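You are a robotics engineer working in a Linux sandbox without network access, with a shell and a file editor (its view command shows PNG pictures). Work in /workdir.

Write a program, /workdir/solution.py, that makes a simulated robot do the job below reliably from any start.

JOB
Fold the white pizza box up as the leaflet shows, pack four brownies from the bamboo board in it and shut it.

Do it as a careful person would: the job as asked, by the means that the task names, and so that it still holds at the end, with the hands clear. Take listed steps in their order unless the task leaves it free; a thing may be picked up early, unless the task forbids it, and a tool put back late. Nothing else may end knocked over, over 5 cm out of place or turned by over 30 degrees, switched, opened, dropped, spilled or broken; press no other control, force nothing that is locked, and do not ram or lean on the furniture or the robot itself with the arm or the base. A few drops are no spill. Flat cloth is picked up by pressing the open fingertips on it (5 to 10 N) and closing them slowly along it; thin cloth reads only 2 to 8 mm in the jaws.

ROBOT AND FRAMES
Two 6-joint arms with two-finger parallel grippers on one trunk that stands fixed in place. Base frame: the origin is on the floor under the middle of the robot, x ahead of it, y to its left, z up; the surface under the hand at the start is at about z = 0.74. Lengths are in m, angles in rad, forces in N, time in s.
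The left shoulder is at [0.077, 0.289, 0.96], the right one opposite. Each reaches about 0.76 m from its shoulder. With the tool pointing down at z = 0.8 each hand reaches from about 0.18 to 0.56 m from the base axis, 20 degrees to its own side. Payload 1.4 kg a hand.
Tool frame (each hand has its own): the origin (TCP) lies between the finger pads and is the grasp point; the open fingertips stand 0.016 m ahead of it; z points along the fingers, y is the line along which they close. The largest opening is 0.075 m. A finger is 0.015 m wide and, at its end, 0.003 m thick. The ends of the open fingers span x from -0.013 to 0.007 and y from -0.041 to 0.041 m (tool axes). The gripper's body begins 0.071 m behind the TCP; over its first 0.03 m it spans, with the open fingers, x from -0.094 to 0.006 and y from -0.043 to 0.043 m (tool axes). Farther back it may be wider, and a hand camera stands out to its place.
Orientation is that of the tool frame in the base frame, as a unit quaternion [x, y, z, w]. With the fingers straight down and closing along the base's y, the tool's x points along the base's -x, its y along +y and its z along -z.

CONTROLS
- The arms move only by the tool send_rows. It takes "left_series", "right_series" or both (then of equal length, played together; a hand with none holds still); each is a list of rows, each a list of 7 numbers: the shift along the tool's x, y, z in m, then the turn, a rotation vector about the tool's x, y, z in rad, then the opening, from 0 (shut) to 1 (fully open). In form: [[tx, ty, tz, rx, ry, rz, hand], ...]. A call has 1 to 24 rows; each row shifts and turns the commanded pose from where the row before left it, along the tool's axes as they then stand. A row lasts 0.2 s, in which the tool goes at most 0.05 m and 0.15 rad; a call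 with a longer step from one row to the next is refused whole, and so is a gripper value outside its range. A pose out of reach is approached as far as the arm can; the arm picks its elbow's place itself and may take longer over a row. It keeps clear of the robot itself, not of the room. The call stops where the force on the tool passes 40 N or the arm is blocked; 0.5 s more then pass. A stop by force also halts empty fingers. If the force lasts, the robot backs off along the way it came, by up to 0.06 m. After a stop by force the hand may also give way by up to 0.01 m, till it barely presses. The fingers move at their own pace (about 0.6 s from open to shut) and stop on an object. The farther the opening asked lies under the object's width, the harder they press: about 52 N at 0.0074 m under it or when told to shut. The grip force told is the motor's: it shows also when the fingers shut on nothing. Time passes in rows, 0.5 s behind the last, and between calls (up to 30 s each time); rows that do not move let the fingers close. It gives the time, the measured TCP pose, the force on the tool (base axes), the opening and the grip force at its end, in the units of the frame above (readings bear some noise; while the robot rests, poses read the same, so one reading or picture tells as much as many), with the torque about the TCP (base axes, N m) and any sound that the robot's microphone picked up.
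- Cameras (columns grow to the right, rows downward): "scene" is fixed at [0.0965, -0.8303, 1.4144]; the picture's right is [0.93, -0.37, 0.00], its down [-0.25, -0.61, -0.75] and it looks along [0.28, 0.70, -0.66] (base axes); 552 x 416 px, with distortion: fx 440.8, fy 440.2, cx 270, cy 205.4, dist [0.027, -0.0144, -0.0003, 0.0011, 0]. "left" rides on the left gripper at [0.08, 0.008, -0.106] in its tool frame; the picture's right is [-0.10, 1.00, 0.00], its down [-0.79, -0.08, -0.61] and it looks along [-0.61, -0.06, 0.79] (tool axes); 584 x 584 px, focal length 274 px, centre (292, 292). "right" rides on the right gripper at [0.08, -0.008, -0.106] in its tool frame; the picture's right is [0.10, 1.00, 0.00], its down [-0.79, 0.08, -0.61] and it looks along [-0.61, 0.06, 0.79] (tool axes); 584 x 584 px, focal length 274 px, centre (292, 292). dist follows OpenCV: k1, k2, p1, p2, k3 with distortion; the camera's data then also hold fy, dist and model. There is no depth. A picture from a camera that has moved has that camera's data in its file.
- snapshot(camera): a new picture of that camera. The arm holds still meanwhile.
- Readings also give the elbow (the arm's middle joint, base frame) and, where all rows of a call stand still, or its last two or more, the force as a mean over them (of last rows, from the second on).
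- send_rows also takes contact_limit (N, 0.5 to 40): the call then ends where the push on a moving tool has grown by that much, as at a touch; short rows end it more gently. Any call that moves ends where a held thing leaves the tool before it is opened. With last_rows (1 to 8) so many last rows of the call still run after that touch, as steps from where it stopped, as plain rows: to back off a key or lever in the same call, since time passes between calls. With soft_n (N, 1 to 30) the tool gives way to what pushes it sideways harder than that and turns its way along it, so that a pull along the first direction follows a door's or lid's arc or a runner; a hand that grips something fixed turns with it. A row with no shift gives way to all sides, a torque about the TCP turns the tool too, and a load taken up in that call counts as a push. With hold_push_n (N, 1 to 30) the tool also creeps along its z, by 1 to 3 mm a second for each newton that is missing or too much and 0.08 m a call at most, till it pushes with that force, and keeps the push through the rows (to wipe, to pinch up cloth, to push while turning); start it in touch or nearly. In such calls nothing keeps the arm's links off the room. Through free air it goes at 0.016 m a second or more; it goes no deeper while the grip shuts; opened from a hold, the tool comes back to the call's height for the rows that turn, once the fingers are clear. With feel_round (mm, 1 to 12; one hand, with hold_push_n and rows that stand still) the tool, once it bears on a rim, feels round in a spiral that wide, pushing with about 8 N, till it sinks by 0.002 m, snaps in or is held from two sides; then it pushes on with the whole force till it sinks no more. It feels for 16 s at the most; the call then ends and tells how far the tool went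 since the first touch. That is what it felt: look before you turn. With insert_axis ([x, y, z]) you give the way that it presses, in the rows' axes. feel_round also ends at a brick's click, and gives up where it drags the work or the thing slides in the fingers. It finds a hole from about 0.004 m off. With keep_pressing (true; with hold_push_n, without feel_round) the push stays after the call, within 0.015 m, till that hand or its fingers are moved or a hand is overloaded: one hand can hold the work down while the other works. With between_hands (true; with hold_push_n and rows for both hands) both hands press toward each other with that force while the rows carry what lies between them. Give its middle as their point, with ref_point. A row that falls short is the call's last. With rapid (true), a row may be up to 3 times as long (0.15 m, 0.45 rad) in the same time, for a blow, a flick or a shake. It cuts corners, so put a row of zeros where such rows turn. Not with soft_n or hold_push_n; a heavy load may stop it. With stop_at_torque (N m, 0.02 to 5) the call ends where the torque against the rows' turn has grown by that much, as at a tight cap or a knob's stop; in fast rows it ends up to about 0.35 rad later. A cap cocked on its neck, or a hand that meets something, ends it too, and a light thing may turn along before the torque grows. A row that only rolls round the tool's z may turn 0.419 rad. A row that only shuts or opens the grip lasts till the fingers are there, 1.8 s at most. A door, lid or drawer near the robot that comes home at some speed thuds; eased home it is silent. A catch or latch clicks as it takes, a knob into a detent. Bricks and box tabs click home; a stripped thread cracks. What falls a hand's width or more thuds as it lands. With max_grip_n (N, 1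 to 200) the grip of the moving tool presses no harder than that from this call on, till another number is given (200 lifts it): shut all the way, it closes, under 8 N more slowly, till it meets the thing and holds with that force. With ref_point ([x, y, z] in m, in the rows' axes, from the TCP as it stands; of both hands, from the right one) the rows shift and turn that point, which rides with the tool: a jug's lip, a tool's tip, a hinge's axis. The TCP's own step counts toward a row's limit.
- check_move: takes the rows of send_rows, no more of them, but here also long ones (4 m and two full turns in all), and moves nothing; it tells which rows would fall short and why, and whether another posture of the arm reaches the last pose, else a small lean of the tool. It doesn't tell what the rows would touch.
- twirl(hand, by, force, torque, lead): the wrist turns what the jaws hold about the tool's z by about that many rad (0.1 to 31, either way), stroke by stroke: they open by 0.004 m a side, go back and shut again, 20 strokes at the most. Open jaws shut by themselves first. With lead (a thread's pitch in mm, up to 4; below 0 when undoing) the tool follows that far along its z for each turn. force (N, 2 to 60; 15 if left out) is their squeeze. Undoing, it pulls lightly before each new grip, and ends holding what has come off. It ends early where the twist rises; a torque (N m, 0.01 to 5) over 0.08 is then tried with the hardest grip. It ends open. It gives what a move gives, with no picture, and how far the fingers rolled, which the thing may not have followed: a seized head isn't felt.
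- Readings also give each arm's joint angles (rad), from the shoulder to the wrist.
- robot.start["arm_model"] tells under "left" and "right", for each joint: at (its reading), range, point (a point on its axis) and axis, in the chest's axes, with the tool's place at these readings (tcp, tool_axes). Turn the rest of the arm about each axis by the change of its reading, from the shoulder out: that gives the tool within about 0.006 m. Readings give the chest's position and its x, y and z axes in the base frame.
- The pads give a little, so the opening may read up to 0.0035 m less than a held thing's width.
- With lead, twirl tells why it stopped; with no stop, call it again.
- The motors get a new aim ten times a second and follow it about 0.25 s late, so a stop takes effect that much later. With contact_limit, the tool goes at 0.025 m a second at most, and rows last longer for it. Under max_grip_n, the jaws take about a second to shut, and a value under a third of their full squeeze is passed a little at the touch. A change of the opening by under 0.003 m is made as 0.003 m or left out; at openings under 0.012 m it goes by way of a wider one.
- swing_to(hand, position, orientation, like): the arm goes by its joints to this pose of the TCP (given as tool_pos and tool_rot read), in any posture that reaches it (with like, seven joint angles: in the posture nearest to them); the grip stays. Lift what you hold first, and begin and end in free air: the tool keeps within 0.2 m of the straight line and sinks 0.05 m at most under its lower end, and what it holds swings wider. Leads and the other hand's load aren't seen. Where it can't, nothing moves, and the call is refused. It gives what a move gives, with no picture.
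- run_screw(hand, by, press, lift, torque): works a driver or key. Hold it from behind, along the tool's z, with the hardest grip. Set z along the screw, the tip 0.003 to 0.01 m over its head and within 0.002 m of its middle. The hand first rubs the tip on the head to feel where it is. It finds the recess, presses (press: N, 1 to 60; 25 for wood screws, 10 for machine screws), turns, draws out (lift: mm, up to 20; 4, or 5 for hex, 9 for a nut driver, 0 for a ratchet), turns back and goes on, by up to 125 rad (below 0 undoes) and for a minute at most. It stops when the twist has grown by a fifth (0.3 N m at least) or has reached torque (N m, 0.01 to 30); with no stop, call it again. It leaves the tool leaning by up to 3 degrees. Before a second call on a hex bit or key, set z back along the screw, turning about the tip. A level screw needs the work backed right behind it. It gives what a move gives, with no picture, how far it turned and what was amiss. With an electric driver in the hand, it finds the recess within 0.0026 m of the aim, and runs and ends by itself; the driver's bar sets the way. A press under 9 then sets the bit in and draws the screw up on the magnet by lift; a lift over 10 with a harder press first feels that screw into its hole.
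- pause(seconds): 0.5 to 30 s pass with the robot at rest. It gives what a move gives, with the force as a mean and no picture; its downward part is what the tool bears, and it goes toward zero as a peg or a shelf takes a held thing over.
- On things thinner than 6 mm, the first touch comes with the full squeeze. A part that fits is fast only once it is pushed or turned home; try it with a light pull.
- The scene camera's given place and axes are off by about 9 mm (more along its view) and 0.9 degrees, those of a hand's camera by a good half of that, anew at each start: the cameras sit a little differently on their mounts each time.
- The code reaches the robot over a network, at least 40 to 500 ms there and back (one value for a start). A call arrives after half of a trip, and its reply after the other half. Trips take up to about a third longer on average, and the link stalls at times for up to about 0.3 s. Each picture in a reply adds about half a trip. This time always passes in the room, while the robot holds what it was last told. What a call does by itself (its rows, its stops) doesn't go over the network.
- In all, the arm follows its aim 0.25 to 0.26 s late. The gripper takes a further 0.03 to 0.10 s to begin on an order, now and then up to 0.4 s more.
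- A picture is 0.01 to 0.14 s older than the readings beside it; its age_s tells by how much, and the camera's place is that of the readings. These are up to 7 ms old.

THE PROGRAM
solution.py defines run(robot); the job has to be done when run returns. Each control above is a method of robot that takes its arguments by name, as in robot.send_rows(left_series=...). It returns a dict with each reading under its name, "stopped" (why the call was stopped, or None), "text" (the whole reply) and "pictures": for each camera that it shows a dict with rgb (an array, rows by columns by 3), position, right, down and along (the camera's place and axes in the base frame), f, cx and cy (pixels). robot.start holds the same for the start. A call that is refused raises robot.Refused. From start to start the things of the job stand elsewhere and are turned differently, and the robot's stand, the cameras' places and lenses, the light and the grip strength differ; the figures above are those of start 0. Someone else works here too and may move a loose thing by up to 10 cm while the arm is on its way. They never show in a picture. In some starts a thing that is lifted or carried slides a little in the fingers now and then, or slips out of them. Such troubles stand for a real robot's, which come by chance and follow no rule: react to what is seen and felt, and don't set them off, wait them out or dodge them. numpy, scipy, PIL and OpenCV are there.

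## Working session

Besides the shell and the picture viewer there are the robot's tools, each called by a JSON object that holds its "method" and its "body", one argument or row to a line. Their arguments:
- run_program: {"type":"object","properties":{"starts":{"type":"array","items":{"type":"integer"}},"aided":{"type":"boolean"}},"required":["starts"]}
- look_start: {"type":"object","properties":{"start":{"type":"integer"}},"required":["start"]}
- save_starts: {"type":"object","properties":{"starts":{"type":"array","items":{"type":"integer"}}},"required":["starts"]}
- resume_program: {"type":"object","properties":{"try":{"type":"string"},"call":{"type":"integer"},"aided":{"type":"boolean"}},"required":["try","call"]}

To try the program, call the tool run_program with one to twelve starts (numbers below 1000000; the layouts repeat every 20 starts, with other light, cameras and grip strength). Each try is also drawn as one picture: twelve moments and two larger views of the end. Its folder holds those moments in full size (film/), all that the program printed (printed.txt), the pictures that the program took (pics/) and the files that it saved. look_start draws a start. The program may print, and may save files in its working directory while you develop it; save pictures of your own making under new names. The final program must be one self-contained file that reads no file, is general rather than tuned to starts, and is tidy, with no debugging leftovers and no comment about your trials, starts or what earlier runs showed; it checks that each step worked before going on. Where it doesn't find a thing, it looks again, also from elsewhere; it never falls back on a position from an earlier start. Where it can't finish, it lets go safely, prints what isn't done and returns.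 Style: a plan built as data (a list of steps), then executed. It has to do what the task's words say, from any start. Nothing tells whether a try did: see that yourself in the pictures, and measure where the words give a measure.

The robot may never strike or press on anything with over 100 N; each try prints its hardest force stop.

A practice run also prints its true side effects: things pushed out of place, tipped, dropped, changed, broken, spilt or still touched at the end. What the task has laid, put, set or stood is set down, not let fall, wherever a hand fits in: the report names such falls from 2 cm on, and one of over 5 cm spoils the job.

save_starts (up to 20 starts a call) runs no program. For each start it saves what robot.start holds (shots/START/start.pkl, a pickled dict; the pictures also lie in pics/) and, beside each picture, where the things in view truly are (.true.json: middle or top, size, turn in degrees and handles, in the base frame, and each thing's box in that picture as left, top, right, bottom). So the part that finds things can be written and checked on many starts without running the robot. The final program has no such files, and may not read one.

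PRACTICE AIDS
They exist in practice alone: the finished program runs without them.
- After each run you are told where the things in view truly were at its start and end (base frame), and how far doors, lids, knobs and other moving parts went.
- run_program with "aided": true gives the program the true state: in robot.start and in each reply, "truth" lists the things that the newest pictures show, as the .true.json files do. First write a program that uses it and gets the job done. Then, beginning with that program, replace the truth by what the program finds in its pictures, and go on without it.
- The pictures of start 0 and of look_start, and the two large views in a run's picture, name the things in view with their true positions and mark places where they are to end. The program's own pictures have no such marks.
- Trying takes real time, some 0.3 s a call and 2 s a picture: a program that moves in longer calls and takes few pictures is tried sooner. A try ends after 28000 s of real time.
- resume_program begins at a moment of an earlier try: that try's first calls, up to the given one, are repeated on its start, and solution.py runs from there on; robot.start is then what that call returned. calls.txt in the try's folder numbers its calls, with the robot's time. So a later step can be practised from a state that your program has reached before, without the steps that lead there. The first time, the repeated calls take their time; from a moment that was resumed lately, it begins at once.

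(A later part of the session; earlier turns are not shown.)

```bash
cd /workdir; cat p/50_rig.py p/60_basics.py
```

```text
# ---------------------------------------------------------------- moving

TIP = vec(3, 0, 16)                # between the fingertips, in the tool frame
OPEN = 75.0


def pad(side, width, height=0):
    """A point on one finger's gripping face, `height` above its end."""
    return TIP + (0, side * width / 2, -height)


def quaternion_axes(quaternion):
    *axis, scalar = quaternion
    return rotation(np.array(axis) * 2 * np.arctan2(np.linalg.norm(axis), scalar) / (np.linalg.norm(axis) + 1e-12))


class Hand:
    """One arm: where its hand truly is, and the commands that bring it somewhere."""

    def __init__(self, rig, side, arm):
        self.rig, self.side, self.arm = rig, side, arm
        self.commanded, self.opening = self.read_pose, self.width
        self.stopped = False                # after a stop the commanded pose is known only roughly

    def read(self, name):
        return self.rig.reply[f'{self.side}_{name}']

    @property
    def read_pose(self):
        return frame(quaternion_axes(self.read('tool_rot')), np.array(self.read('tool_pos')) * 1000)

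    @property
    def joints(self):
        return self.arm.solve(self.read_pose, np.array(self.read('joint angles'))[JOINTS])[0]

    @property
    def width(self):
        return self.read('width') * 1000

    @property
    def force(self):
        """The force on the hand, in the box frame."""
        return self.rig.world.box[:3, :3].T @ self.read('ft_force')

    @property
    def load(self):
        """Force and torque on the hand in the base frame; a reading within its noise counts as none."""
        load = np.r_[self.read('ft_force'), np.array(self.read('torque')) * 1000]
        return load * np.clip(np.linalg.norm(load[:3]) / 3 - 1, 0, 1)

    @property
    def errors(self):
        return self.rig.world.errors(self.side)

    @property
    def pose(self):
        """The hand's true pose in the box frame."""
        return inverse(self.rig.world.box) @ self.arm.true_pose(self.joints, self.errors, self.load)

    def where(self, point=TIP):
        return apply(self.pose, point)

    def aim(self, axes, place, point=TIP, push=(0, 0, 0)):
        """The command that puts a point of the tool at a place, where it exerts the force `push`."""
        box = self.rig.world.box
        pose, force = box @ frame(axes, place - axes @ point), box[:3, :3] @ push
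        return self.arm.command(pose, self.errors, np.r_[force, np.cross(pose[:3, :3] @ point, force)])

    def rows(self, aims, opening=None, stride=30, turn=7.5):
        """Pose and opening for each row of the straight ways through these aims."""
        rows, start = [], self.commanded
        for aim, width in zip(aims, np.broadcast_to(self.opening if opening is None else opening, len(aims))):
            step = step_between(start, aim)
            count = int(np.ceil(max(np.linalg.norm(step[:3]) / stride, np.degrees(np.linalg.norm(step[3:])) / turn, 1)))
            rows += [(nudged(start, step * (i + 1) / count), float(width)) for i in range(count)]
            start = aim
        return rows

    def series(self, rows, count):
        """So many rows in the robot's own form; they count as commanded from now on."""
        series = []
        for pose, width in (rows + (rows[-1:] or [(self.commanded, self.opening)]) * count)[:count]:
            step = inverse(self.commanded) @ pose
            series.append(np.r_[step[:3, 3] / 1000, rotvec(step[:3, :3]), np.clip(width / OPEN, 0, 1)].tolist())
            self.commanded, self.opening = pose, width
        return series

    def go(self, *aims, opening=None, stride=30, turn=7.5, **options):
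        self.rig.send({self: self.rows(aims, opening, stride, turn)}, **options)

    def grip(self, opening, force=200):
        self.go(self.commanded, opening=opening, max_grip_n=force)

    def shift(self, offset, **options):
        self.go(nudged(self.commanded, np.r_[self.rig.world.box[:3, :3] @ offset, 0, 0, 0]), **options)

    def swing(self, start, aim):
        """Poses along the straight line in joint space."""
        first, (last, margin) = self.arm.solve(start)[0], self.arm.solve(aim)
        if margin < 0:
            raise Setback(f'a pose is out of reach of the {self.side} hand')
        poses = [start]
        for joints in between(first, last, 100):
            pose = self.arm.forward(joints)[0]
            step = step_between(poses[-1], pose)
            if np.linalg.norm(step[:3]) > 38 or np.linalg.norm(step[3:]) > 0.115:
                poses.append(pose)
        return poses[1:] + [aim]

    def travel(self, *aims, opening=None, **options):
        """Moves through free air."""
        if self.stopped:
            self.commanded, self.stopped = self.read_pose, False
            self.rig.reply = self.rig.robot.swing_to(hand=self.side, position=self.read('tool_pos'),
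                                                     orientation=self.read('tool_rot'), like=self.read('joint angles'))
        poses = [self.commanded]
        for aim in aims:
            poses += self.swing(poses[-1], aim)
        self.go(*poses[1:], opening=opening, stride=49, turn=8.5, **options)

    def settle(self, axes, place, point=TIP, tolerance=1.2, **options):
        """Goes to a place in free air and works off what the joints' friction leaves over."""
        bias = np.zeros(3)
        for _ in range(3):
            self.go(self.aim(axes, place + bias, point), **options)
            miss = place - self.where(point)
            if np.abs(miss).max() < tolerance:
                break
            bias += np.clip(0.8 * miss, -4, 4)

    def snap(self):
        """A picture, the camera's pose as a function of the arm's errors, and the spheres that fill both arms."""
        picture = self.rig.robot.snapshot(camera=self.side)['pictures'][self.side]
        joints, load = self.joints, self.load
        mount = inverse(self.read_pose) @ camera_pose(picture)

        def camera_at(errors):
            return self.arm.true_pose(joints, errors, load) @ nudged(frame(np.eye(3), APEX), errors[11:]) @ frame(
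                np.eye(3), -APEX) @ mount

        return picture, mount, camera_at, [(hand, hand.joints, hand.load, hand.width) for hand in self.rig.hands]

    def view(self, picture, camera_at, postures):
        spheres = np.vstack([hand.arm.spheres(joints, hand.arm.true_pose(joints, hand.errors, load), width)
                             for hand, joints, load, width in postures])
        spheres[:, :3] = apply(inverse(camera_at(self.errors)), spheres[:, :3])
        return View(picture, spheres)

    def look(self, *doubts, moved=8):
        """Updates the box's place, which may have changed by `moved`, and its folds; tells whether it was seen."""
        picture, _, camera_at, postures = self.snap()
        self.rig.world.unsettle(moved, moved / 4)
        return self.rig.world.observe(self.side, camera_at, self.view(picture, camera_at, postures), doubts)

    def sight(self):
        """A view and its camera's pose in the box frame."""
        picture, _, camera_at, postures = self.snap()
        return self.view(picture, camera_at, postures), inverse(self.rig.world.box) @ camera_at(self.errors)


class Rig:
    """The robot with its two hands, and what it believes about the world."""

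    def __init__(self, robot):
        self.robot, self.reply, self.world = robot, robot.start, World()
        chest = frame(squared_up(np.array(self.reply['chest axes']).T), np.array(self.reply['chest position']) * 1000)
        self.hands = [Hand(self, side, Arm(self.reply['arm_model'][side], chest)) for side in ('left', 'right')]
        self.left, self.right = self.hands
        self.clicked = self.carrying = False

    @property
    def folds(self):
        return self.world.folds

    def send(self, rows, **options):
        """Plays rows for one hand or both. Card that slips from a hand does not end the way."""
        while any(rows.values()):
            count = min(max(map(len, rows.values())), 24)
            resting = {hand: hand.read_pose for hand in self.hands if hand not in rows}
            self.reply = self.robot.send_rows(**options, **{f'{hand.side}_series': hand.series(way, count)
                                                            for hand, way in rows.items()})
            text = self.reply['text']
            self.clicked |= 'click' in text
            if not self.reply['stopped'] and 'out of reach' not in text:
                rows = {hand: way[count:] for hand, way in rows.items()}
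                continue
            wanted = {hand: rows.get(hand) or [(hand.commanded, hand.opening)] for hand in self.hands}
            for hand in self.hands:
                hand.commanded, hand.stopped = resting.get(hand, hand.read_pose), True
            if 'left the tool' not in text or self.carrying:
                raise Setback(self.reply['stopped'] or 'a pose was out of reach')
            done = int(re.search(r'row (\d+)', text)[1]) - 1
            rest = {hand: way[min(done, len(way) - 1):] for hand, way in wanted.items()}
            rows = {hand: hand.rows([way[0][0]], way[0][1], 12, 4) + way[1:] for hand, way in rest.items()}

    def place(self, panel, point, out=0, folds={}):
        """Where a point of the flat blank is, `out` off its panel's outer face, with some folds set otherwise."""
        return apply(panel_poses({**self.folds, **folds})[panel], (*point, -out))

    def normal(self, panel, folds={}):
        """The direction in which a panel's inner face looks."""
        return panel_poses({**self.folds, **folds})[panel][:3, 2]


# ---------------------------------------------------------------- getting ready, holding and shifting the blank

PARKED = {'left': frame(att(-10), (300, 170, 950)), 'right': frame(att(10), (300, -360, 970))}
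# Attitudes and base-frame places from which each hand views the flat blank to learn its arm's errors.
SURVEY = {
    'right': [((-90, 30, 50), (360, -200, 850)), ((-105, 90, 30), (390, -300, 835)), ((-75, -90, 30), (450, -210, 850)),
              ((90, 30, 50), (380, -260, 850)), ((75, 45, 50), (480, -390, 850)), ((105, -135, 30), (320, -150, 835)),
              ((30, 150, 0), (420, -340, 825))],
    'left': [((-105, 15, 50), (420, -50, 850)), ((-105, -90, 50), (400, -60, 850)), ((-90, -120, 40), (350, -170, 840)),
             ((0, -15, 20), (370, -100, 840)), ((30, -15, 50), (380, -140, 850)), ((75, -105, 50), (440, -70, 850)),
             ((45, -135, 40), (380, -70, 835))],
}


def park(rig, *sides):
    for side in sides:
        getattr(rig, side).travel(PARKED[side])


def survey(rig):
    """Finds the blank and calibrates both arms on it."""
    rig.world = World()
    shots = {hand: [hand.snap()] for hand in rig.hands}
    park(rig, 'left')
    for hand in (rig.right, rig.left):
        for angles, place in SURVEY[hand.side]:
            hand.travel(frame(att(*angles), place), opening=OPEN)
            shots[hand].append(hand.snap())
        park(rig, hand.side)
        shifts = [mount_shift(picture, mount, hand.width) for picture, mount, _, _ in shots[hand]]
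        shifts = [shift for shift in shifts if shift is not None]
        if len(shifts) >= 3:
            rig.world.set_mount(hand.side, np.median(shifts, 0))
    for hand in (rig.right, rig.left):
        seen = [rig.world.observe(hand.side, camera_at, hand.view(picture, camera_at, postures))
                for picture, _, camera_at, postures in shots[hand]]
        if sum(match is not None for match in seen) < 5:
            raise Setback('the flat blank was not seen well enough')
    rig.world.fix_arms()


class Bearing:
    """Keeps a point of the hand, which sticks where it touches, bearing with a set force while the hand turns."""

    def __init__(self, hand):
        self.hand, self.extra, self.twist = hand, np.zeros(3), np.zeros(3)

    def aim(self, axes, place, point, push):
        return self.hand.aim(rotation(self.twist) @ axes, place, point, push + self.extra)

    def go(self, stances, push, lead_in=(), **options):
        """Each stance is (attitude, place, tool point); errors of force and attitude correct the next move."""
        hand = self.hand
        hand.go(*lead_in, *[self.aim(*stance, push) for stance in stances], **{'stride': 5, 'turn': 3, **options})
        self.extra = np.clip(self.extra + (0.4, 0.4, 0.6) * (push + hand.force), (-6, -6, -18), (6, 6, 18))
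        self.twist = np.clip(self.twist + 0.5 * rotvec(stances[-1][0] @ hand.pose[:3, :3].T), -0.05, 0.05)

    def land(self, stance, force):
        """Comes down from just above the card and builds up the force."""
        axes, place, point = stance
        self.hand.settle(axes, place + 3 * UP, point, tolerance=1.6)
        self.go([stance], -0.45 * force * UP, [self.hand.aim(axes, place - UP, point)] * 2, stride=3)
        for _ in range(3):
            self.go([stance], -force * UP)
            if abs(self.hand.force[2] - force) < 3.5:
                return
        if self.hand.force[2] < 0.6 * force:
            raise Setback('the fingers did not come to bear on the card')


def ease_off(hand, distance, point=TIP, **options):
    """Takes the load off a point of the hand, then draws the hand back along its fingers."""
    axes, place = hand.pose[:3, :3], hand.where(point)
    hand.go(hand.aim(axes, place, point), hand.aim(axes, place + 5 * UP, point), stride=5)
    hand.go(hand.aim(axes, place + 5 * UP - distance * axes[:, 2], point), **options)


def must_look(hand, *doubts, **options):
    match = hand.look(*doubts, **options)
    if not match:
        raise Setback('the box was not where it was looked for')
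    return match


def hover(hand, axes, place, *doubts, point=TIP, opening=None, moved=8):
    """Goes to a place over the box and looks; follows the box if that has moved."""
    for _ in range(3):
        hand.travel(hand.aim(axes, place, point), opening=opening, max_grip_n=200)
        match = must_look(hand, *doubts, moved=moved)
        if np.linalg.norm((hand.where(point) - place)[:2]) < 25:
            return match
    raise Setback('the box does not stay in its place')


# Hand, attitude and place on the floor panel for holding the box down, each clear of work at another corner.
PINS = {'front': ('left', att(-15, -90, 32), (0, 42)), 'near': ('left', att(-92, -42, 41), (-20, 0)),
        'back': ('right', att(-8, 62, 25), (-3, -50)), 'middle': ('right', att(-42, 70, 33), (2, -27))}


@contextmanager
def pinned(rig, name, force=24):
    """Holds the floor panel down with one hand meanwhile."""
    side, axes, spot = PINS[name]
    hand, place = getattr(rig, side), vec(*spot, CARD + 2)
    hover(hand, axes, place + 30 * UP - 50 * axes[:, 2], opening=0)
    Bearing(hand).land((axes, place, TIP), force)
    yield
    ease_off(hand, 0)
    hand.shift(35 * UP - 50 * hand.pose[:3, 2])
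    park(rig, side)


def follow(hand, held):
    """Takes the box to have moved with the hand since this had the pose `held`."""
    world = hand.rig.world
    box = world.box @ hand.pose @ inverse(held)
    world.state[:3] = *apply(box, held[:3, 3])[:2], np.degrees(rotvec(box[:3, :3])[2])
    world.state[:2] -= (world.box[:3, :3] @ held[:3, 3])[:2]


def offset_from(rig, place):
    return np.abs(rig.world.state[:2] - place).max()


def slide(rig, place, tolerance, force=14):
    """Slides the box toward a place of the table by two fingertips that press on its floor."""
    hand, axes, spot = rig.right, att(0), vec(0, -15, CARD)
    for _ in range(5):
        if offset_from(rig, place) < tolerance:
            return
        hover(hand, axes, spot + 75 * UP, opening=OPEN)
        bearing = Bearing(hand)
        bearing.land((axes, spot, TIP), force)
        held, way = hand.pose, apply(inverse(rig.world.box), (*place, TABLE))
        press, lead = force - bearing.extra[2], np.zeros(3)
        for goal in between(spot, spot + way, int(np.linalg.norm(way) / 25) + 2):
            hand.go(hand.aim(rotation(bearing.twist) @ axes, goal + lead, TIP,
                             0.4 * force * way / np.linalg.norm(way) - press * UP), stride=8)
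            lead = np.clip(lead + 0.6 * (goal - hand.where()) * (1, 1, 0), -20, 20)
            press -= 0.6 * (hand.force[2] - force)
        follow(hand, held)
        ease_off(hand, 70)
        must_look(hand)
    raise Setback('the box could not be slid to its place')


def drag(hand, place):
    """Brings the box, which the hand grips by a wall, to a place of the table and turns it square."""
    held = hand.pose
    hand.rig.world.state[:3] = *place, 0
    hand.go(hand.aim(held[:3, :3], held[:3, 3], np.zeros(3)), stride=10, turn=2.5)
    follow(hand, held)


def near_wall_grip(hand, width, inset, height=0, force=0):
    axes = att(-90, -90, 20)
    return hand.aim(axes, vec(inset - 86.5, 25, CARD + height), pad(np.sign(axes[0, 1]), width), -force * UP)


def hold_near_wall(rig, place):
    """The left hand stands the near wall up and sets the box in a place by it."""
    hand, axes = rig.left, att(-90, -90, 20)
    park(rig, 'right')
    hover(hand, axes, vec(-81.5, 25, 85), point=pad(np.sign(axes[0, 1]), 50), opening=50)
    hand.go(near_wall_grip(hand, 50, 5, 45), near_wall_grip(hand, 50, 5, 3), stride=15)
    way = ((42, 5), (34, 4), (26, 4), (18, 3), (10, 2), (3, 1.4))
    hand.go(*[near_wall_grip(hand, width, inset, 2) for width, inset in way], opening=[42, 34, 26, 18, 10, 0],
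            max_grip_n=20)
    hand.grip(0, 20)
    drag(hand, place)


def release_near_wall(hand, width):
    hand.go(near_wall_grip(hand, 3, 1.4, 3), near_wall_grip(hand, width, 10, 4), opening=[0, width], max_grip_n=200)
    hand.go(near_wall_grip(hand, width, 10, 85), stride=20)


ROLLING = att(0, 0, 22)


def front_grip(hand, tilt=0, height=0, force=0):
    """Astride the front wall, with the box tipped forward about its front edge by `tilt`."""
    edge, tipped = vec(0, 92.9, 0), rx(-tilt)
    return hand.aim(tipped @ ROLLING, edge + tipped @ (vec(-30, 88.1, 15 + height) - edge), TIP, -force * UP)


def hold_front(rig, place):
    """The left hand takes the box by its finished front wall and sets it in a place."""
    hand = rig.left
    park(rig, 'right')
    hover(hand, ROLLING, vec(-30, 88.1, 90), opening=34)
    hand.go(front_grip(hand, 0, 50), front_grip(hand), stride=15)
    hand.grip(0, 15)
    if not 5 < hand.width < 16:
        raise Setback('the front wall is not between the fingers')
    drag(hand, place)


def release_front(hand):
    hand.grip(28)
    hand.go(front_grip(hand, 0, 75), stride=20)


def centre(rig, place, tolerance=13):
    """Sets the box, whose near wall is up, square in a place of the table unless it stands there."""
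    if rig.folds['back'] < 10:
        slide(rig, place, 65)
    if offset_from(rig, place) < tolerance and abs(rig.world.state[2]) < 0.4 * tolerance:
        return
    if rig.folds['front'] > 80:
        hold_front(rig, place)
        release_front(rig.left)
    else:
        hold_near_wall(rig, place)
        release_near_wall(rig.left, 50)
    must_look(rig.left)
    park(rig, 'left')
```

```bash
cd /workdir; cat p/70_flaps.py p/75_ears.py p/80_front.py
```

```text
# ---------------------------------------------------------------- raising flaps that lie flat on the table

class Flap:
    """A flap as the right hand works it: one fingertip bears inside the crease, the other takes the edge."""

    def __init__(self, hinges, outward, crease, length, sideways, face, rise=0, lean=0):
        self.hinges, self.outward, self.crease, self.rise = hinges, outward, crease, rise
        self.length, self.sideways, self.face, self.lean = length, sideways, face, lean

    def angle(self, rig):
        return sum(rig.folds[name] for name in self.hinges)

    def doubt(self, low, high):
        return [{name: share * angle for name, share in self.hinges.items()} for angle in np.arange(low, high + 1, 3)]

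    def stance(self, tilt, width, inset, height=0):
        axes = att(self.face, self.outward, tilt) @ ry(-self.lean)
        side = -np.sign(axes[:, 1] @ rz(self.outward)[:, 0])
        return axes, rz(self.outward) @ (self.crease - inset, self.sideways, CARD + height), pad(side, width + 3)


FLAPS = {
    'far wall': Flap({'far wall': 1}, 0, 86.5, 48.5, -10, 90),
    'near wall': Flap({'near wall': 1}, 180, 86.5, 48.5, 10, 90),
    'inner wall': Flap({'rim': 0.33, 'inner': 0.67}, 90, 143, 49.8, 1, 0, 3, 15),
    'far wing': Flap({'far wing': 1}, 0, 81.2, 41.2, -235, -90),
    'near wing': Flap({'near wing': 1}, 180, 81.2, 41.2, 235, -90),
    'flap': Flap({'flap': 1}, -90, 313.4, 39.9, 0, 0),
}
BEARING_FORCE = 25


def roll_edge_up(hand, flap, bearing, tilt, roll=38):
    """Grips the flap's edge and rolls the hand about the bearing fingertip; briskly, for the edge creeps off."""
    hand.grip(0, 8)
    width = hand.width
    place = hand.where(flap.stance(tilt, width, 0)[2]) * (1, 1, 0) + CARD * UP
    stances = [flap.stance(goal, width - 4 * (goal / roll) ** 2, 0) for goal in between(tilt, roll, 8)]
    bearing.go([(axes, place, point) for axes, _, point in stances], -BEARING_FORCE * UP, stride=20, turn=7,
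               max_grip_n=13)
    width, axes = hand.width, hand.pose[:3, :3]
    held, opened = (flap.stance(0, gap, 0)[2] for gap in (width, width + 12))
    place = hand.where(held)
    hand.go(hand.aim(axes, place + UP, held), hand.aim(axes, place + 7 * UP, opened), opening=[width + 3, width + 12],
            stride=12, max_grip_n=200)


def close_upright(hand, flap, bearing, inset):
    """Shuts the jaws on a half raised flap and bends it past upright; tells whether the flap gave."""
    for width in (34, 23, 12):
        bearing.go([flap.stance(0, width, inset)], -20 * UP, opening=width, max_grip_n=14, stride=4)
        if hand.width > width + 8:
            return False
    hand.go(hand.aim(*flap.stance(4, 8, inset - 2), -8 * UP), hand.aim(*flap.stance(8, 3, 4)), opening=0, max_grip_n=25)
    hand.go(hand.aim(*flap.stance(19, 3, 5, 4)))
    hand.go(hand.aim(*flap.stance(0, 3, 4, 5)))
    hand.go(hand.aim(*flap.stance(0, 55, 7, 6)), opening=55, max_grip_n=200)
    return True


def raise_flap(rig, name):
    """Works a flap up stroke by stroke; it springs part of the way back after each."""
    hand, flap = rig.right, FLAPS[name]
    for stroke in range(11):
        axes, place, point = flap.stance(0, 65, 12, 62)
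        hover(hand, axes, place, flap.doubt(0, 72), point=point, opening=65)
        angle = flap.angle(rig)
        if angle > 45:
            return
        flat, inset = angle < 4, 15 if angle < 25 else 9
        tilt = -3.5 - stroke % 3 if flat else -1
        width = min(OPEN, inset + flap.length * cos(angle) + (4 if flat else 6))
        hand.go(hand.aim(*flap.stance(tilt, width, inset, 14)), opening=width)
        must_look(hand, moved=2)
        bearing = Bearing(hand)
        bearing.land(flap.stance(tilt, width, inset), BEARING_FORCE)
        if angle < 33 or not close_upright(hand, flap, bearing, inset):
            roll_edge_up(hand, flap, bearing, tilt)
        hand.go(hand.aim(*flap.stance(0, 65, inset, 50)), opening=65)
    raise Setback(f'the {name} did not come up')


def fold_over(rig, name, wanted):
    """With one fingertip bearing far inside the crease, the other sweeps a raised flap over, till it rests upright."""
    hand, flap = rig.right, FLAPS[name]
    for _ in range(5):
        axes, place, point = flap.stance(0, OPEN, 40, 65)
        hover(hand, axes, place, flap.doubt(0, 100), point=point, opening=OPEN)
        if flap.angle(rig) > wanted:
            return
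        if flap.angle(rig) < 40:
            raise Setback(f'the {name} has sunk back')
        inset, lever = min(48, OPEN - 6 - flap.rise - flap.length * cos(flap.angle(rig))), 0.63 * flap.length
        way = [(6, 72), (12, 68)]
        for angle in np.arange(70, 171 if inset > 0.9 * flap.length else 141, 10):
            ahead = inset + lever * cos(angle) + CARD / 2 * sin(angle)
            above = lever * sin(angle) - CARD / 2 * (1 + cos(angle)) + 2 * flap.rise * angle / 180
            way.append((np.degrees(np.arctan2(above, ahead)), np.hypot(ahead, above)))
        bearing = Bearing(hand)
        bearing.land(flap.stance(-1, OPEN, inset), BEARING_FORCE)
        for leg in np.array_split(np.array(way), 3):
            bearing.go([flap.stance(tilt, width - 3, inset) for tilt, width in leg], -BEARING_FORCE * UP, turn=4,
                       stride=8, opening=leg[:, 1], max_grip_n=30)
        back = way[-2::-2] + [(0, OPEN)]
        bearing.go([flap.stance(tilt, width - 3, inset) for tilt, width in back], -13 * UP, turn=5, stride=10,
                   opening=[width for _, width in back], max_grip_n=200)
        ease_off(hand, 60)
    raise Setback(f'the {name} did not fold over')


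# ---------------------------------------------------------------- side walls and ears

FIRST_PLACE = (385, -205)
# For each ear: the hand that folds it, its attitude, where the other hand holds the floor, and a safe place nearby.
EARS = {'near back ear': ('right', att(-90, 0, 2), 'front', (att(-90), (-40, -150, 110))),
        'far back ear': ('right', att(-90, -60, 4), 'near', (att(-90), (60, -150, 110))),
        'far front ear': ('right', att(90, 70, 10), 'near', (att(90), (95, -125, 100))),
        'near front ear': ('left', att(-88, -85, 18), 'back', (att(-88, -85, 18), (-90, 150, 110)))}


def raise_wall(rig, name):
    if rig.folds['near wall'] > 45:
        centre(rig, FIRST_PLACE)
    else:
        slide(rig, (393, -190), 20)
    raise_flap(rig, name)


class Ear:
    """The moves of a hand around one ear; each is a command and an opening."""

    def __init__(self, rig, name):
        side, self.axes = EARS[name][:2]
        self.rig, self.hand, self.name, self.wall = rig, getattr(rig, side), name, PANELS[name][0]
        self.mirror = vec(1 if 'far' in name else -1, 1 if 'front' in name else -1)
        self.outer = np.sign(self.axes[0, 1]) * self.mirror[0]

    def touch(self, side, width, ear, wall, height, gap=0, lift=0):
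        """One finger, `height` above its end, meets the ear's top edge at these fold angles."""
        folds = {self.name: ear, self.wall: wall}
        place = self.rig.place(self.name, self.mirror * (133, 125.2), folds=folds) + lift * UP
        way = (self.axes.T @ (self.rig.normal(self.name, folds) * (1, 1, 0)))[:2]
        way /= np.linalg.norm(way)
        half = vec(3.5 + 0.39 * height, 1.25 + 0.165 * height)
        point = vec(7 - half[0], side * (width / 2 + half[1])) + way * (half @ np.abs(way) + gap)
        return self.hand.aim(self.axes, place, np.r_[point, 16 - height]), width

    def jaws(self, inside, outside, along):
        """The jaws astride the wall, between these distances from the box's middle."""
        return self.hand.aim(self.axes, np.r_[self.mirror * ((inside + outside) / 2, along), 26]), outside - inside

    def play(self, *moves, stride=9):
        self.hand.go(*[aim for aim, _ in moves], opening=[width for _, width in moves], stride=stride)

    def look(self):
        must_look(self.hand, pairs(span(self.name, 0, 112), span(self.wall, 44, 64)), moved=3)
        return self.rig.folds[self.name], self.rig.folds[self.wall]

    def sweep(self, ear, wall):
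        """Pushes the ear past square with the back of the outer finger."""
        side = self.outer
        self.play(self.touch(side, 40, ear, wall, 28, 8), stride=15)
        self.play(*[self.touch(side, 40, angle, np.interp(angle, (0, 20), (wall, 70)),
                               np.interp(angle, (0, 45), (28, 20)))
                    for angle in (0, 10, 20, 30, 45, 60, 75, 90, 105, 120) if angle > ear - 10])
        self.play(self.touch(side, 40, 95, 65, 20), self.touch(side, 40, 70, 60, 20, 4),
                  self.touch(side, 40, 70, 60, 20, 4, 50))
        self.rig.folds[self.name] = max(ear, 64)

    def crease(self, ear, wall):
        """Draws the ear round with the inner finger and pinches it flat to its wall, so that it rests square."""
        side = -self.outer
        self.play(self.touch(side, 30, ear, wall, 25, 10, 45), self.touch(side, 30, ear, wall, 25, 10), stride=15)
        self.play(*[self.touch(side, width, angle, 65, 25) for width, angle in ((50, 75), (62, 90), (66, 105))
                    if angle > ear], self.jaws(56, 120, 64), self.jaws(66, 112, 55))
        self.play(self.jaws(78, 110, 52), self.jaws(88, 108, 50), self.jaws(92, 106, 50))
        self.hand.grip(8, 14)
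        self.play(self.jaws(70, 112, 55), self.jaws(56, 120, 64), self.touch(side, 64, 100, 60, 25),
                  self.touch(side, 55, 85, 60, 25, 5), self.touch(side, 55, 85, 60, 25, 5, 55), stride=15)
        self.rig.folds[self.name] = 92


def fold_ear(rig, name):
    ear, (pin, nearby) = Ear(rig, name), EARS[name][2:]
    centre(rig, FIRST_PLACE)
    park(rig, ear.hand.side)
    with pinned(rig, pin):
        over = ear.touch(ear.outer, 40, rig.folds[name], rig.folds[ear.wall], 28, 8, 55)[0]
        ear.hand.travel(ear.hand.aim(*nearby), over, opening=40, max_grip_n=10)
        for _ in range(5):
            angle, wall = ear.look()
            if angle > 80:
                break
            (ear.sweep if angle < 52 else ear.crease)(angle, wall)
        else:
            raise Setback(f'the {name} did not stay folded in')
        ear.hand.travel(ear.hand.aim(*nearby), PARKED[ear.hand.side])


# ---------------------------------------------------------------- the front wall

SECOND_PLACE = (380, -155)


def spring(angle, lever):
    """The force with which a wall's crease resists at this angle and distance from it."""
    return 7 * min(angle, 0.38 * angle + 8) / lever


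def curl_inner_wall(rig):
    """Breaks in the rim's two creases while the front wall still lies flat."""
    centre(rig, FIRST_PLACE)
    raise_flap(rig, 'inner wall')
    centre(rig, FIRST_PLACE)
    fold_over(rig, 'inner wall', 78)


def raise_front(rig):
    """Hooks a fingertip under the curled rim to lift the front wall, then gets behind it and bends it past upright."""
    hand, axes, sideways = rig.left, att(0, -90, 30), -15
    point = pad(np.sign(axes[1, 1]), OPEN)

    def rim(angle):
        return rig.place('inner', (sideways, 146.5), folds={'front': angle}) + 2.5 * axes[:, 2]

    def face(angle, depth):
        if angle < 60:
            return rig.place('front', (sideways, 139.7), folds={'front': angle}) + depth * axes[:, 2]
        return rig.place('front', (sideways, 139.7 - depth), folds={'front': angle})

    def near(place, ahead=0, above=0):
        return hand.aim(axes, place + (0, ahead, above), point)

    def lifting(place, angle, inward, lever=50):
        return hand.aim(axes, place, point, rx(angle) @ (0, -inward, spring(angle, lever)))

    def by_rim(start):
        hand.go(near(rim(start), 8, 3))
        hand.go(near(rim(start), 8, -1.5), near(rim(start), -1, -1.5), lifting(rim(start) - (0, 1, 1), 0, 4), stride=3)
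        hand.go(*[lifting(rim(angle), angle, 4) for angle in between(start, 50, 10)], stride=5)
        hand.go(*[near(rim(angle), ahead) for angle, ahead in ((40, 4), (30, 10), (20, 15))], near(rim(20), 15, 30))
        rig.folds['front'] = max(start, 20)

    def by_face(start):
        depth = min(13, face(start, 0)[2] - 3)
        hand.go(near(face(start, depth), 15), near(face(start, depth)), stride=8)
        hand.go(*[lifting(face(angle, depth), angle, 1.5) for angle in np.linspace(start, 55, 7)],
                *[lifting(face(angle, depth), angle, 1.5, 40) for angle in (65, 75, 85, 95, 105)], stride=4)
        hand.go(*[near(face(angle, depth)) for angle in (90, 75, 60, 50)], near(face(50, depth), 15),
                near(face(50, depth), 15, 50))
        rig.folds['front'] = 45

    centre(rig, FIRST_PLACE)
    with pinned(rig, 'middle', 26):
        hand.travel(near(rim(rig.folds['front']), 10, 70), opening=OPEN, max_grip_n=200)
        for _ in range(6):
            hand.go(near(rim(rig.folds['front']), 15, 30))
            must_look(hand, span('front', 0, 60, 3), moved=3)
            if rig.folds['front'] > 33:
                break
            (by_rim if rig.folds['front'] < 12 else by_face)(rig.folds['front'])
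        else:
            raise Setback('the front wall did not come up')
        hand.shift(50 * UP)
        park(rig, 'left')


def press_back_ears(rig):
    """The right hand stands the far wall up by its back ear and bears on both back ears, which holds both walls."""
    hand, axes, width, start = rig.right, att(-90, 90, 42), 60, rig.folds['far wall']
    point = vec(-13.5, np.sign(axes[0, 1]) * (width / 2 + 10.2), -4)

    def on_ear(angle, height=0, force=0):
        place = rig.place('far back ear', (127.5, -135.2), -1.4, {'far wall': angle})
        return hand.aim(axes, vec(place[0], -90, place[2] + height), point, -force * UP)

    hand.travel(on_ear(start, 40), opening=width, max_grip_n=200)
    must_look(hand, moved=3)
    hand.go(on_ear(start, 10), on_ear(start), stride=8)
    hand.go(*[on_ear(angle, 0, 5 + 0.15 * (angle - start)) for angle in [start, *between(start, 90, 8), 90]], stride=4)
    hand.go(hand.aim(axes, vec(0, -90, 42), point * (1, 0, 1), -28 * UP), stride=5)
    rig.folds.update({'far wall': 90, 'near wall': 90})


def roll_inner_wall(rig):
    """The left hand stands the front wall up, and its inner finger draws the inner wall down over the ears."""
    hand, side, sideways, start = rig.left, np.sign(ROLLING[1, 1]), -30, rig.folds['front']

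    def behind(angle, gap=0, height=0, loaded=False):
        corner = max((rig.place(panel, (sideways, v), folds={'front': angle})
                      for panel, v in (('front', 139.7), ('rim', 146.5))), key=lambda place: place[1])
        push = rx(angle) @ (0, -2, spring(angle, 50)) * loaded
        return hand.aim(ROLLING, corner + (0, gap, height), pad(side, OPEN, 5), push)

    def roll(*way, **options):
        hand.go(*[hand.aim(rx(-tilt) @ ROLLING, vec(sideways, 93, height), pad(side, width), vec(0, -inward, -down))
                  for height, tilt, width, inward, down in way], opening=[leg[2] for leg in way], stride=5, turn=4,
                **options)

    hand.travel(behind(start, 6, 80), opening=OPEN, max_grip_n=200)
    must_look(hand, moved=3)
    hand.go(behind(start, 6), behind(start), stride=12)
    hand.go(*[behind(angle, loaded=True) for angle in [*np.linspace(start, 90, 10), 90]], stride=5)
    roll((40, 10, 75, 7, 1.5), (40, 25, 75, 7, 1.5), (40, 40, 75, 7, 1.5))
    roll((40, 40, 62, 7, 1.5), (40, 40, 52, 7, 1.5), (40, 40, 52, 7, 1.5), max_grip_n=30)
    roll((40, 30, 49, 7, 1.5), (40, 20, 46, 6, 2))
    roll((40, 10, 44, 5, 3), (39, 0, 42, 4, 4))
    roll((30, 0, 37, 3, 5), (22, 0, 29, 3, 5))
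    roll((19, 0, 20, 2, 4), (18, 0, 15, 2, 4))
    roll((18, 0, 9, 1, 3), (18, 0, 9, 1, 3), max_grip_n=12)
    hand.grip(0, 12)
    rig.folds.update(front=90, rim=60, inner=120)


def seat_tabs(rig):
    """The right hand leaves the ears and presses on the rim, and the left one strokes down, till the tabs click."""
    left, right, axes = rig.left, rig.right, att(-70, 145, 15)
    way = [right.aim(axes, vec(95, -40, 85)), right.aim(axes, vec(85, 40, 78))]

    def on_rim(height, force=0):
        return right.aim(axes, vec(66, 85.5, height), TIP, -force * vec(0, 0.08, 1))

    ease_off(right, 0)
    right.shift((0, -10, 45))
    right.travel(*way, on_rim(72), opening=0, max_grip_n=10)
    right.look(moved=2)
    right.settle(axes, vec(66, 85.5, 59), stride=8)
    right.go(on_rim(54), on_rim(53, 8), stride=4)
    extra = 0
    for force in (16, 24, 28, 28):
        right.go(on_rim(53, force + extra), stride=3)
        extra = np.clip(extra + 0.6 * (force - right.force[2]), -8, 8)
    for height, force in ((-1, 6), (-4, 10), (-7, 14)):
        if not rig.clicked:
            left.go(front_grip(left, 0, height, force), stride=2)
    for opening in (13, 0, 12, 0):
        if not rig.clicked:
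            left.grip(opening, 12)
    left.go(front_grip(left, 0, -3), stride=3)
    right.go(on_rim(53), on_rim(59), stride=4)
    right.go(on_rim(80))
    right.travel(*way[::-1])
    if not rig.clicked:
        raise Setback('the tabs did not click home')
    rig.folds.update(LOCKED)


def lock_front(rig):
    """Rolls the front wall over the ears. Only seated tabs keep its inner wall hanging straight down."""
    if rig.folds['front'] > 84 and rig.folds['rim'] + rig.folds['inner'] > 172:
        rig.folds.update(LOCKED)
        return
    slide(rig, FIRST_PLACE, 65)
    rig.clicked = False
    hold_near_wall(rig, SECOND_PLACE)
    rig.left.go(near_wall_grip(rig.left, 3, 1.4, 0, 8))
    rig.folds['near wall'] = 88
    press_back_ears(rig)
    release_near_wall(rig.left, 24)
    roll_inner_wall(rig)
    seat_tabs(rig)
    park(rig, 'right')
    release_front(rig.left)
    must_look(rig.left)
    park(rig, 'left')
```

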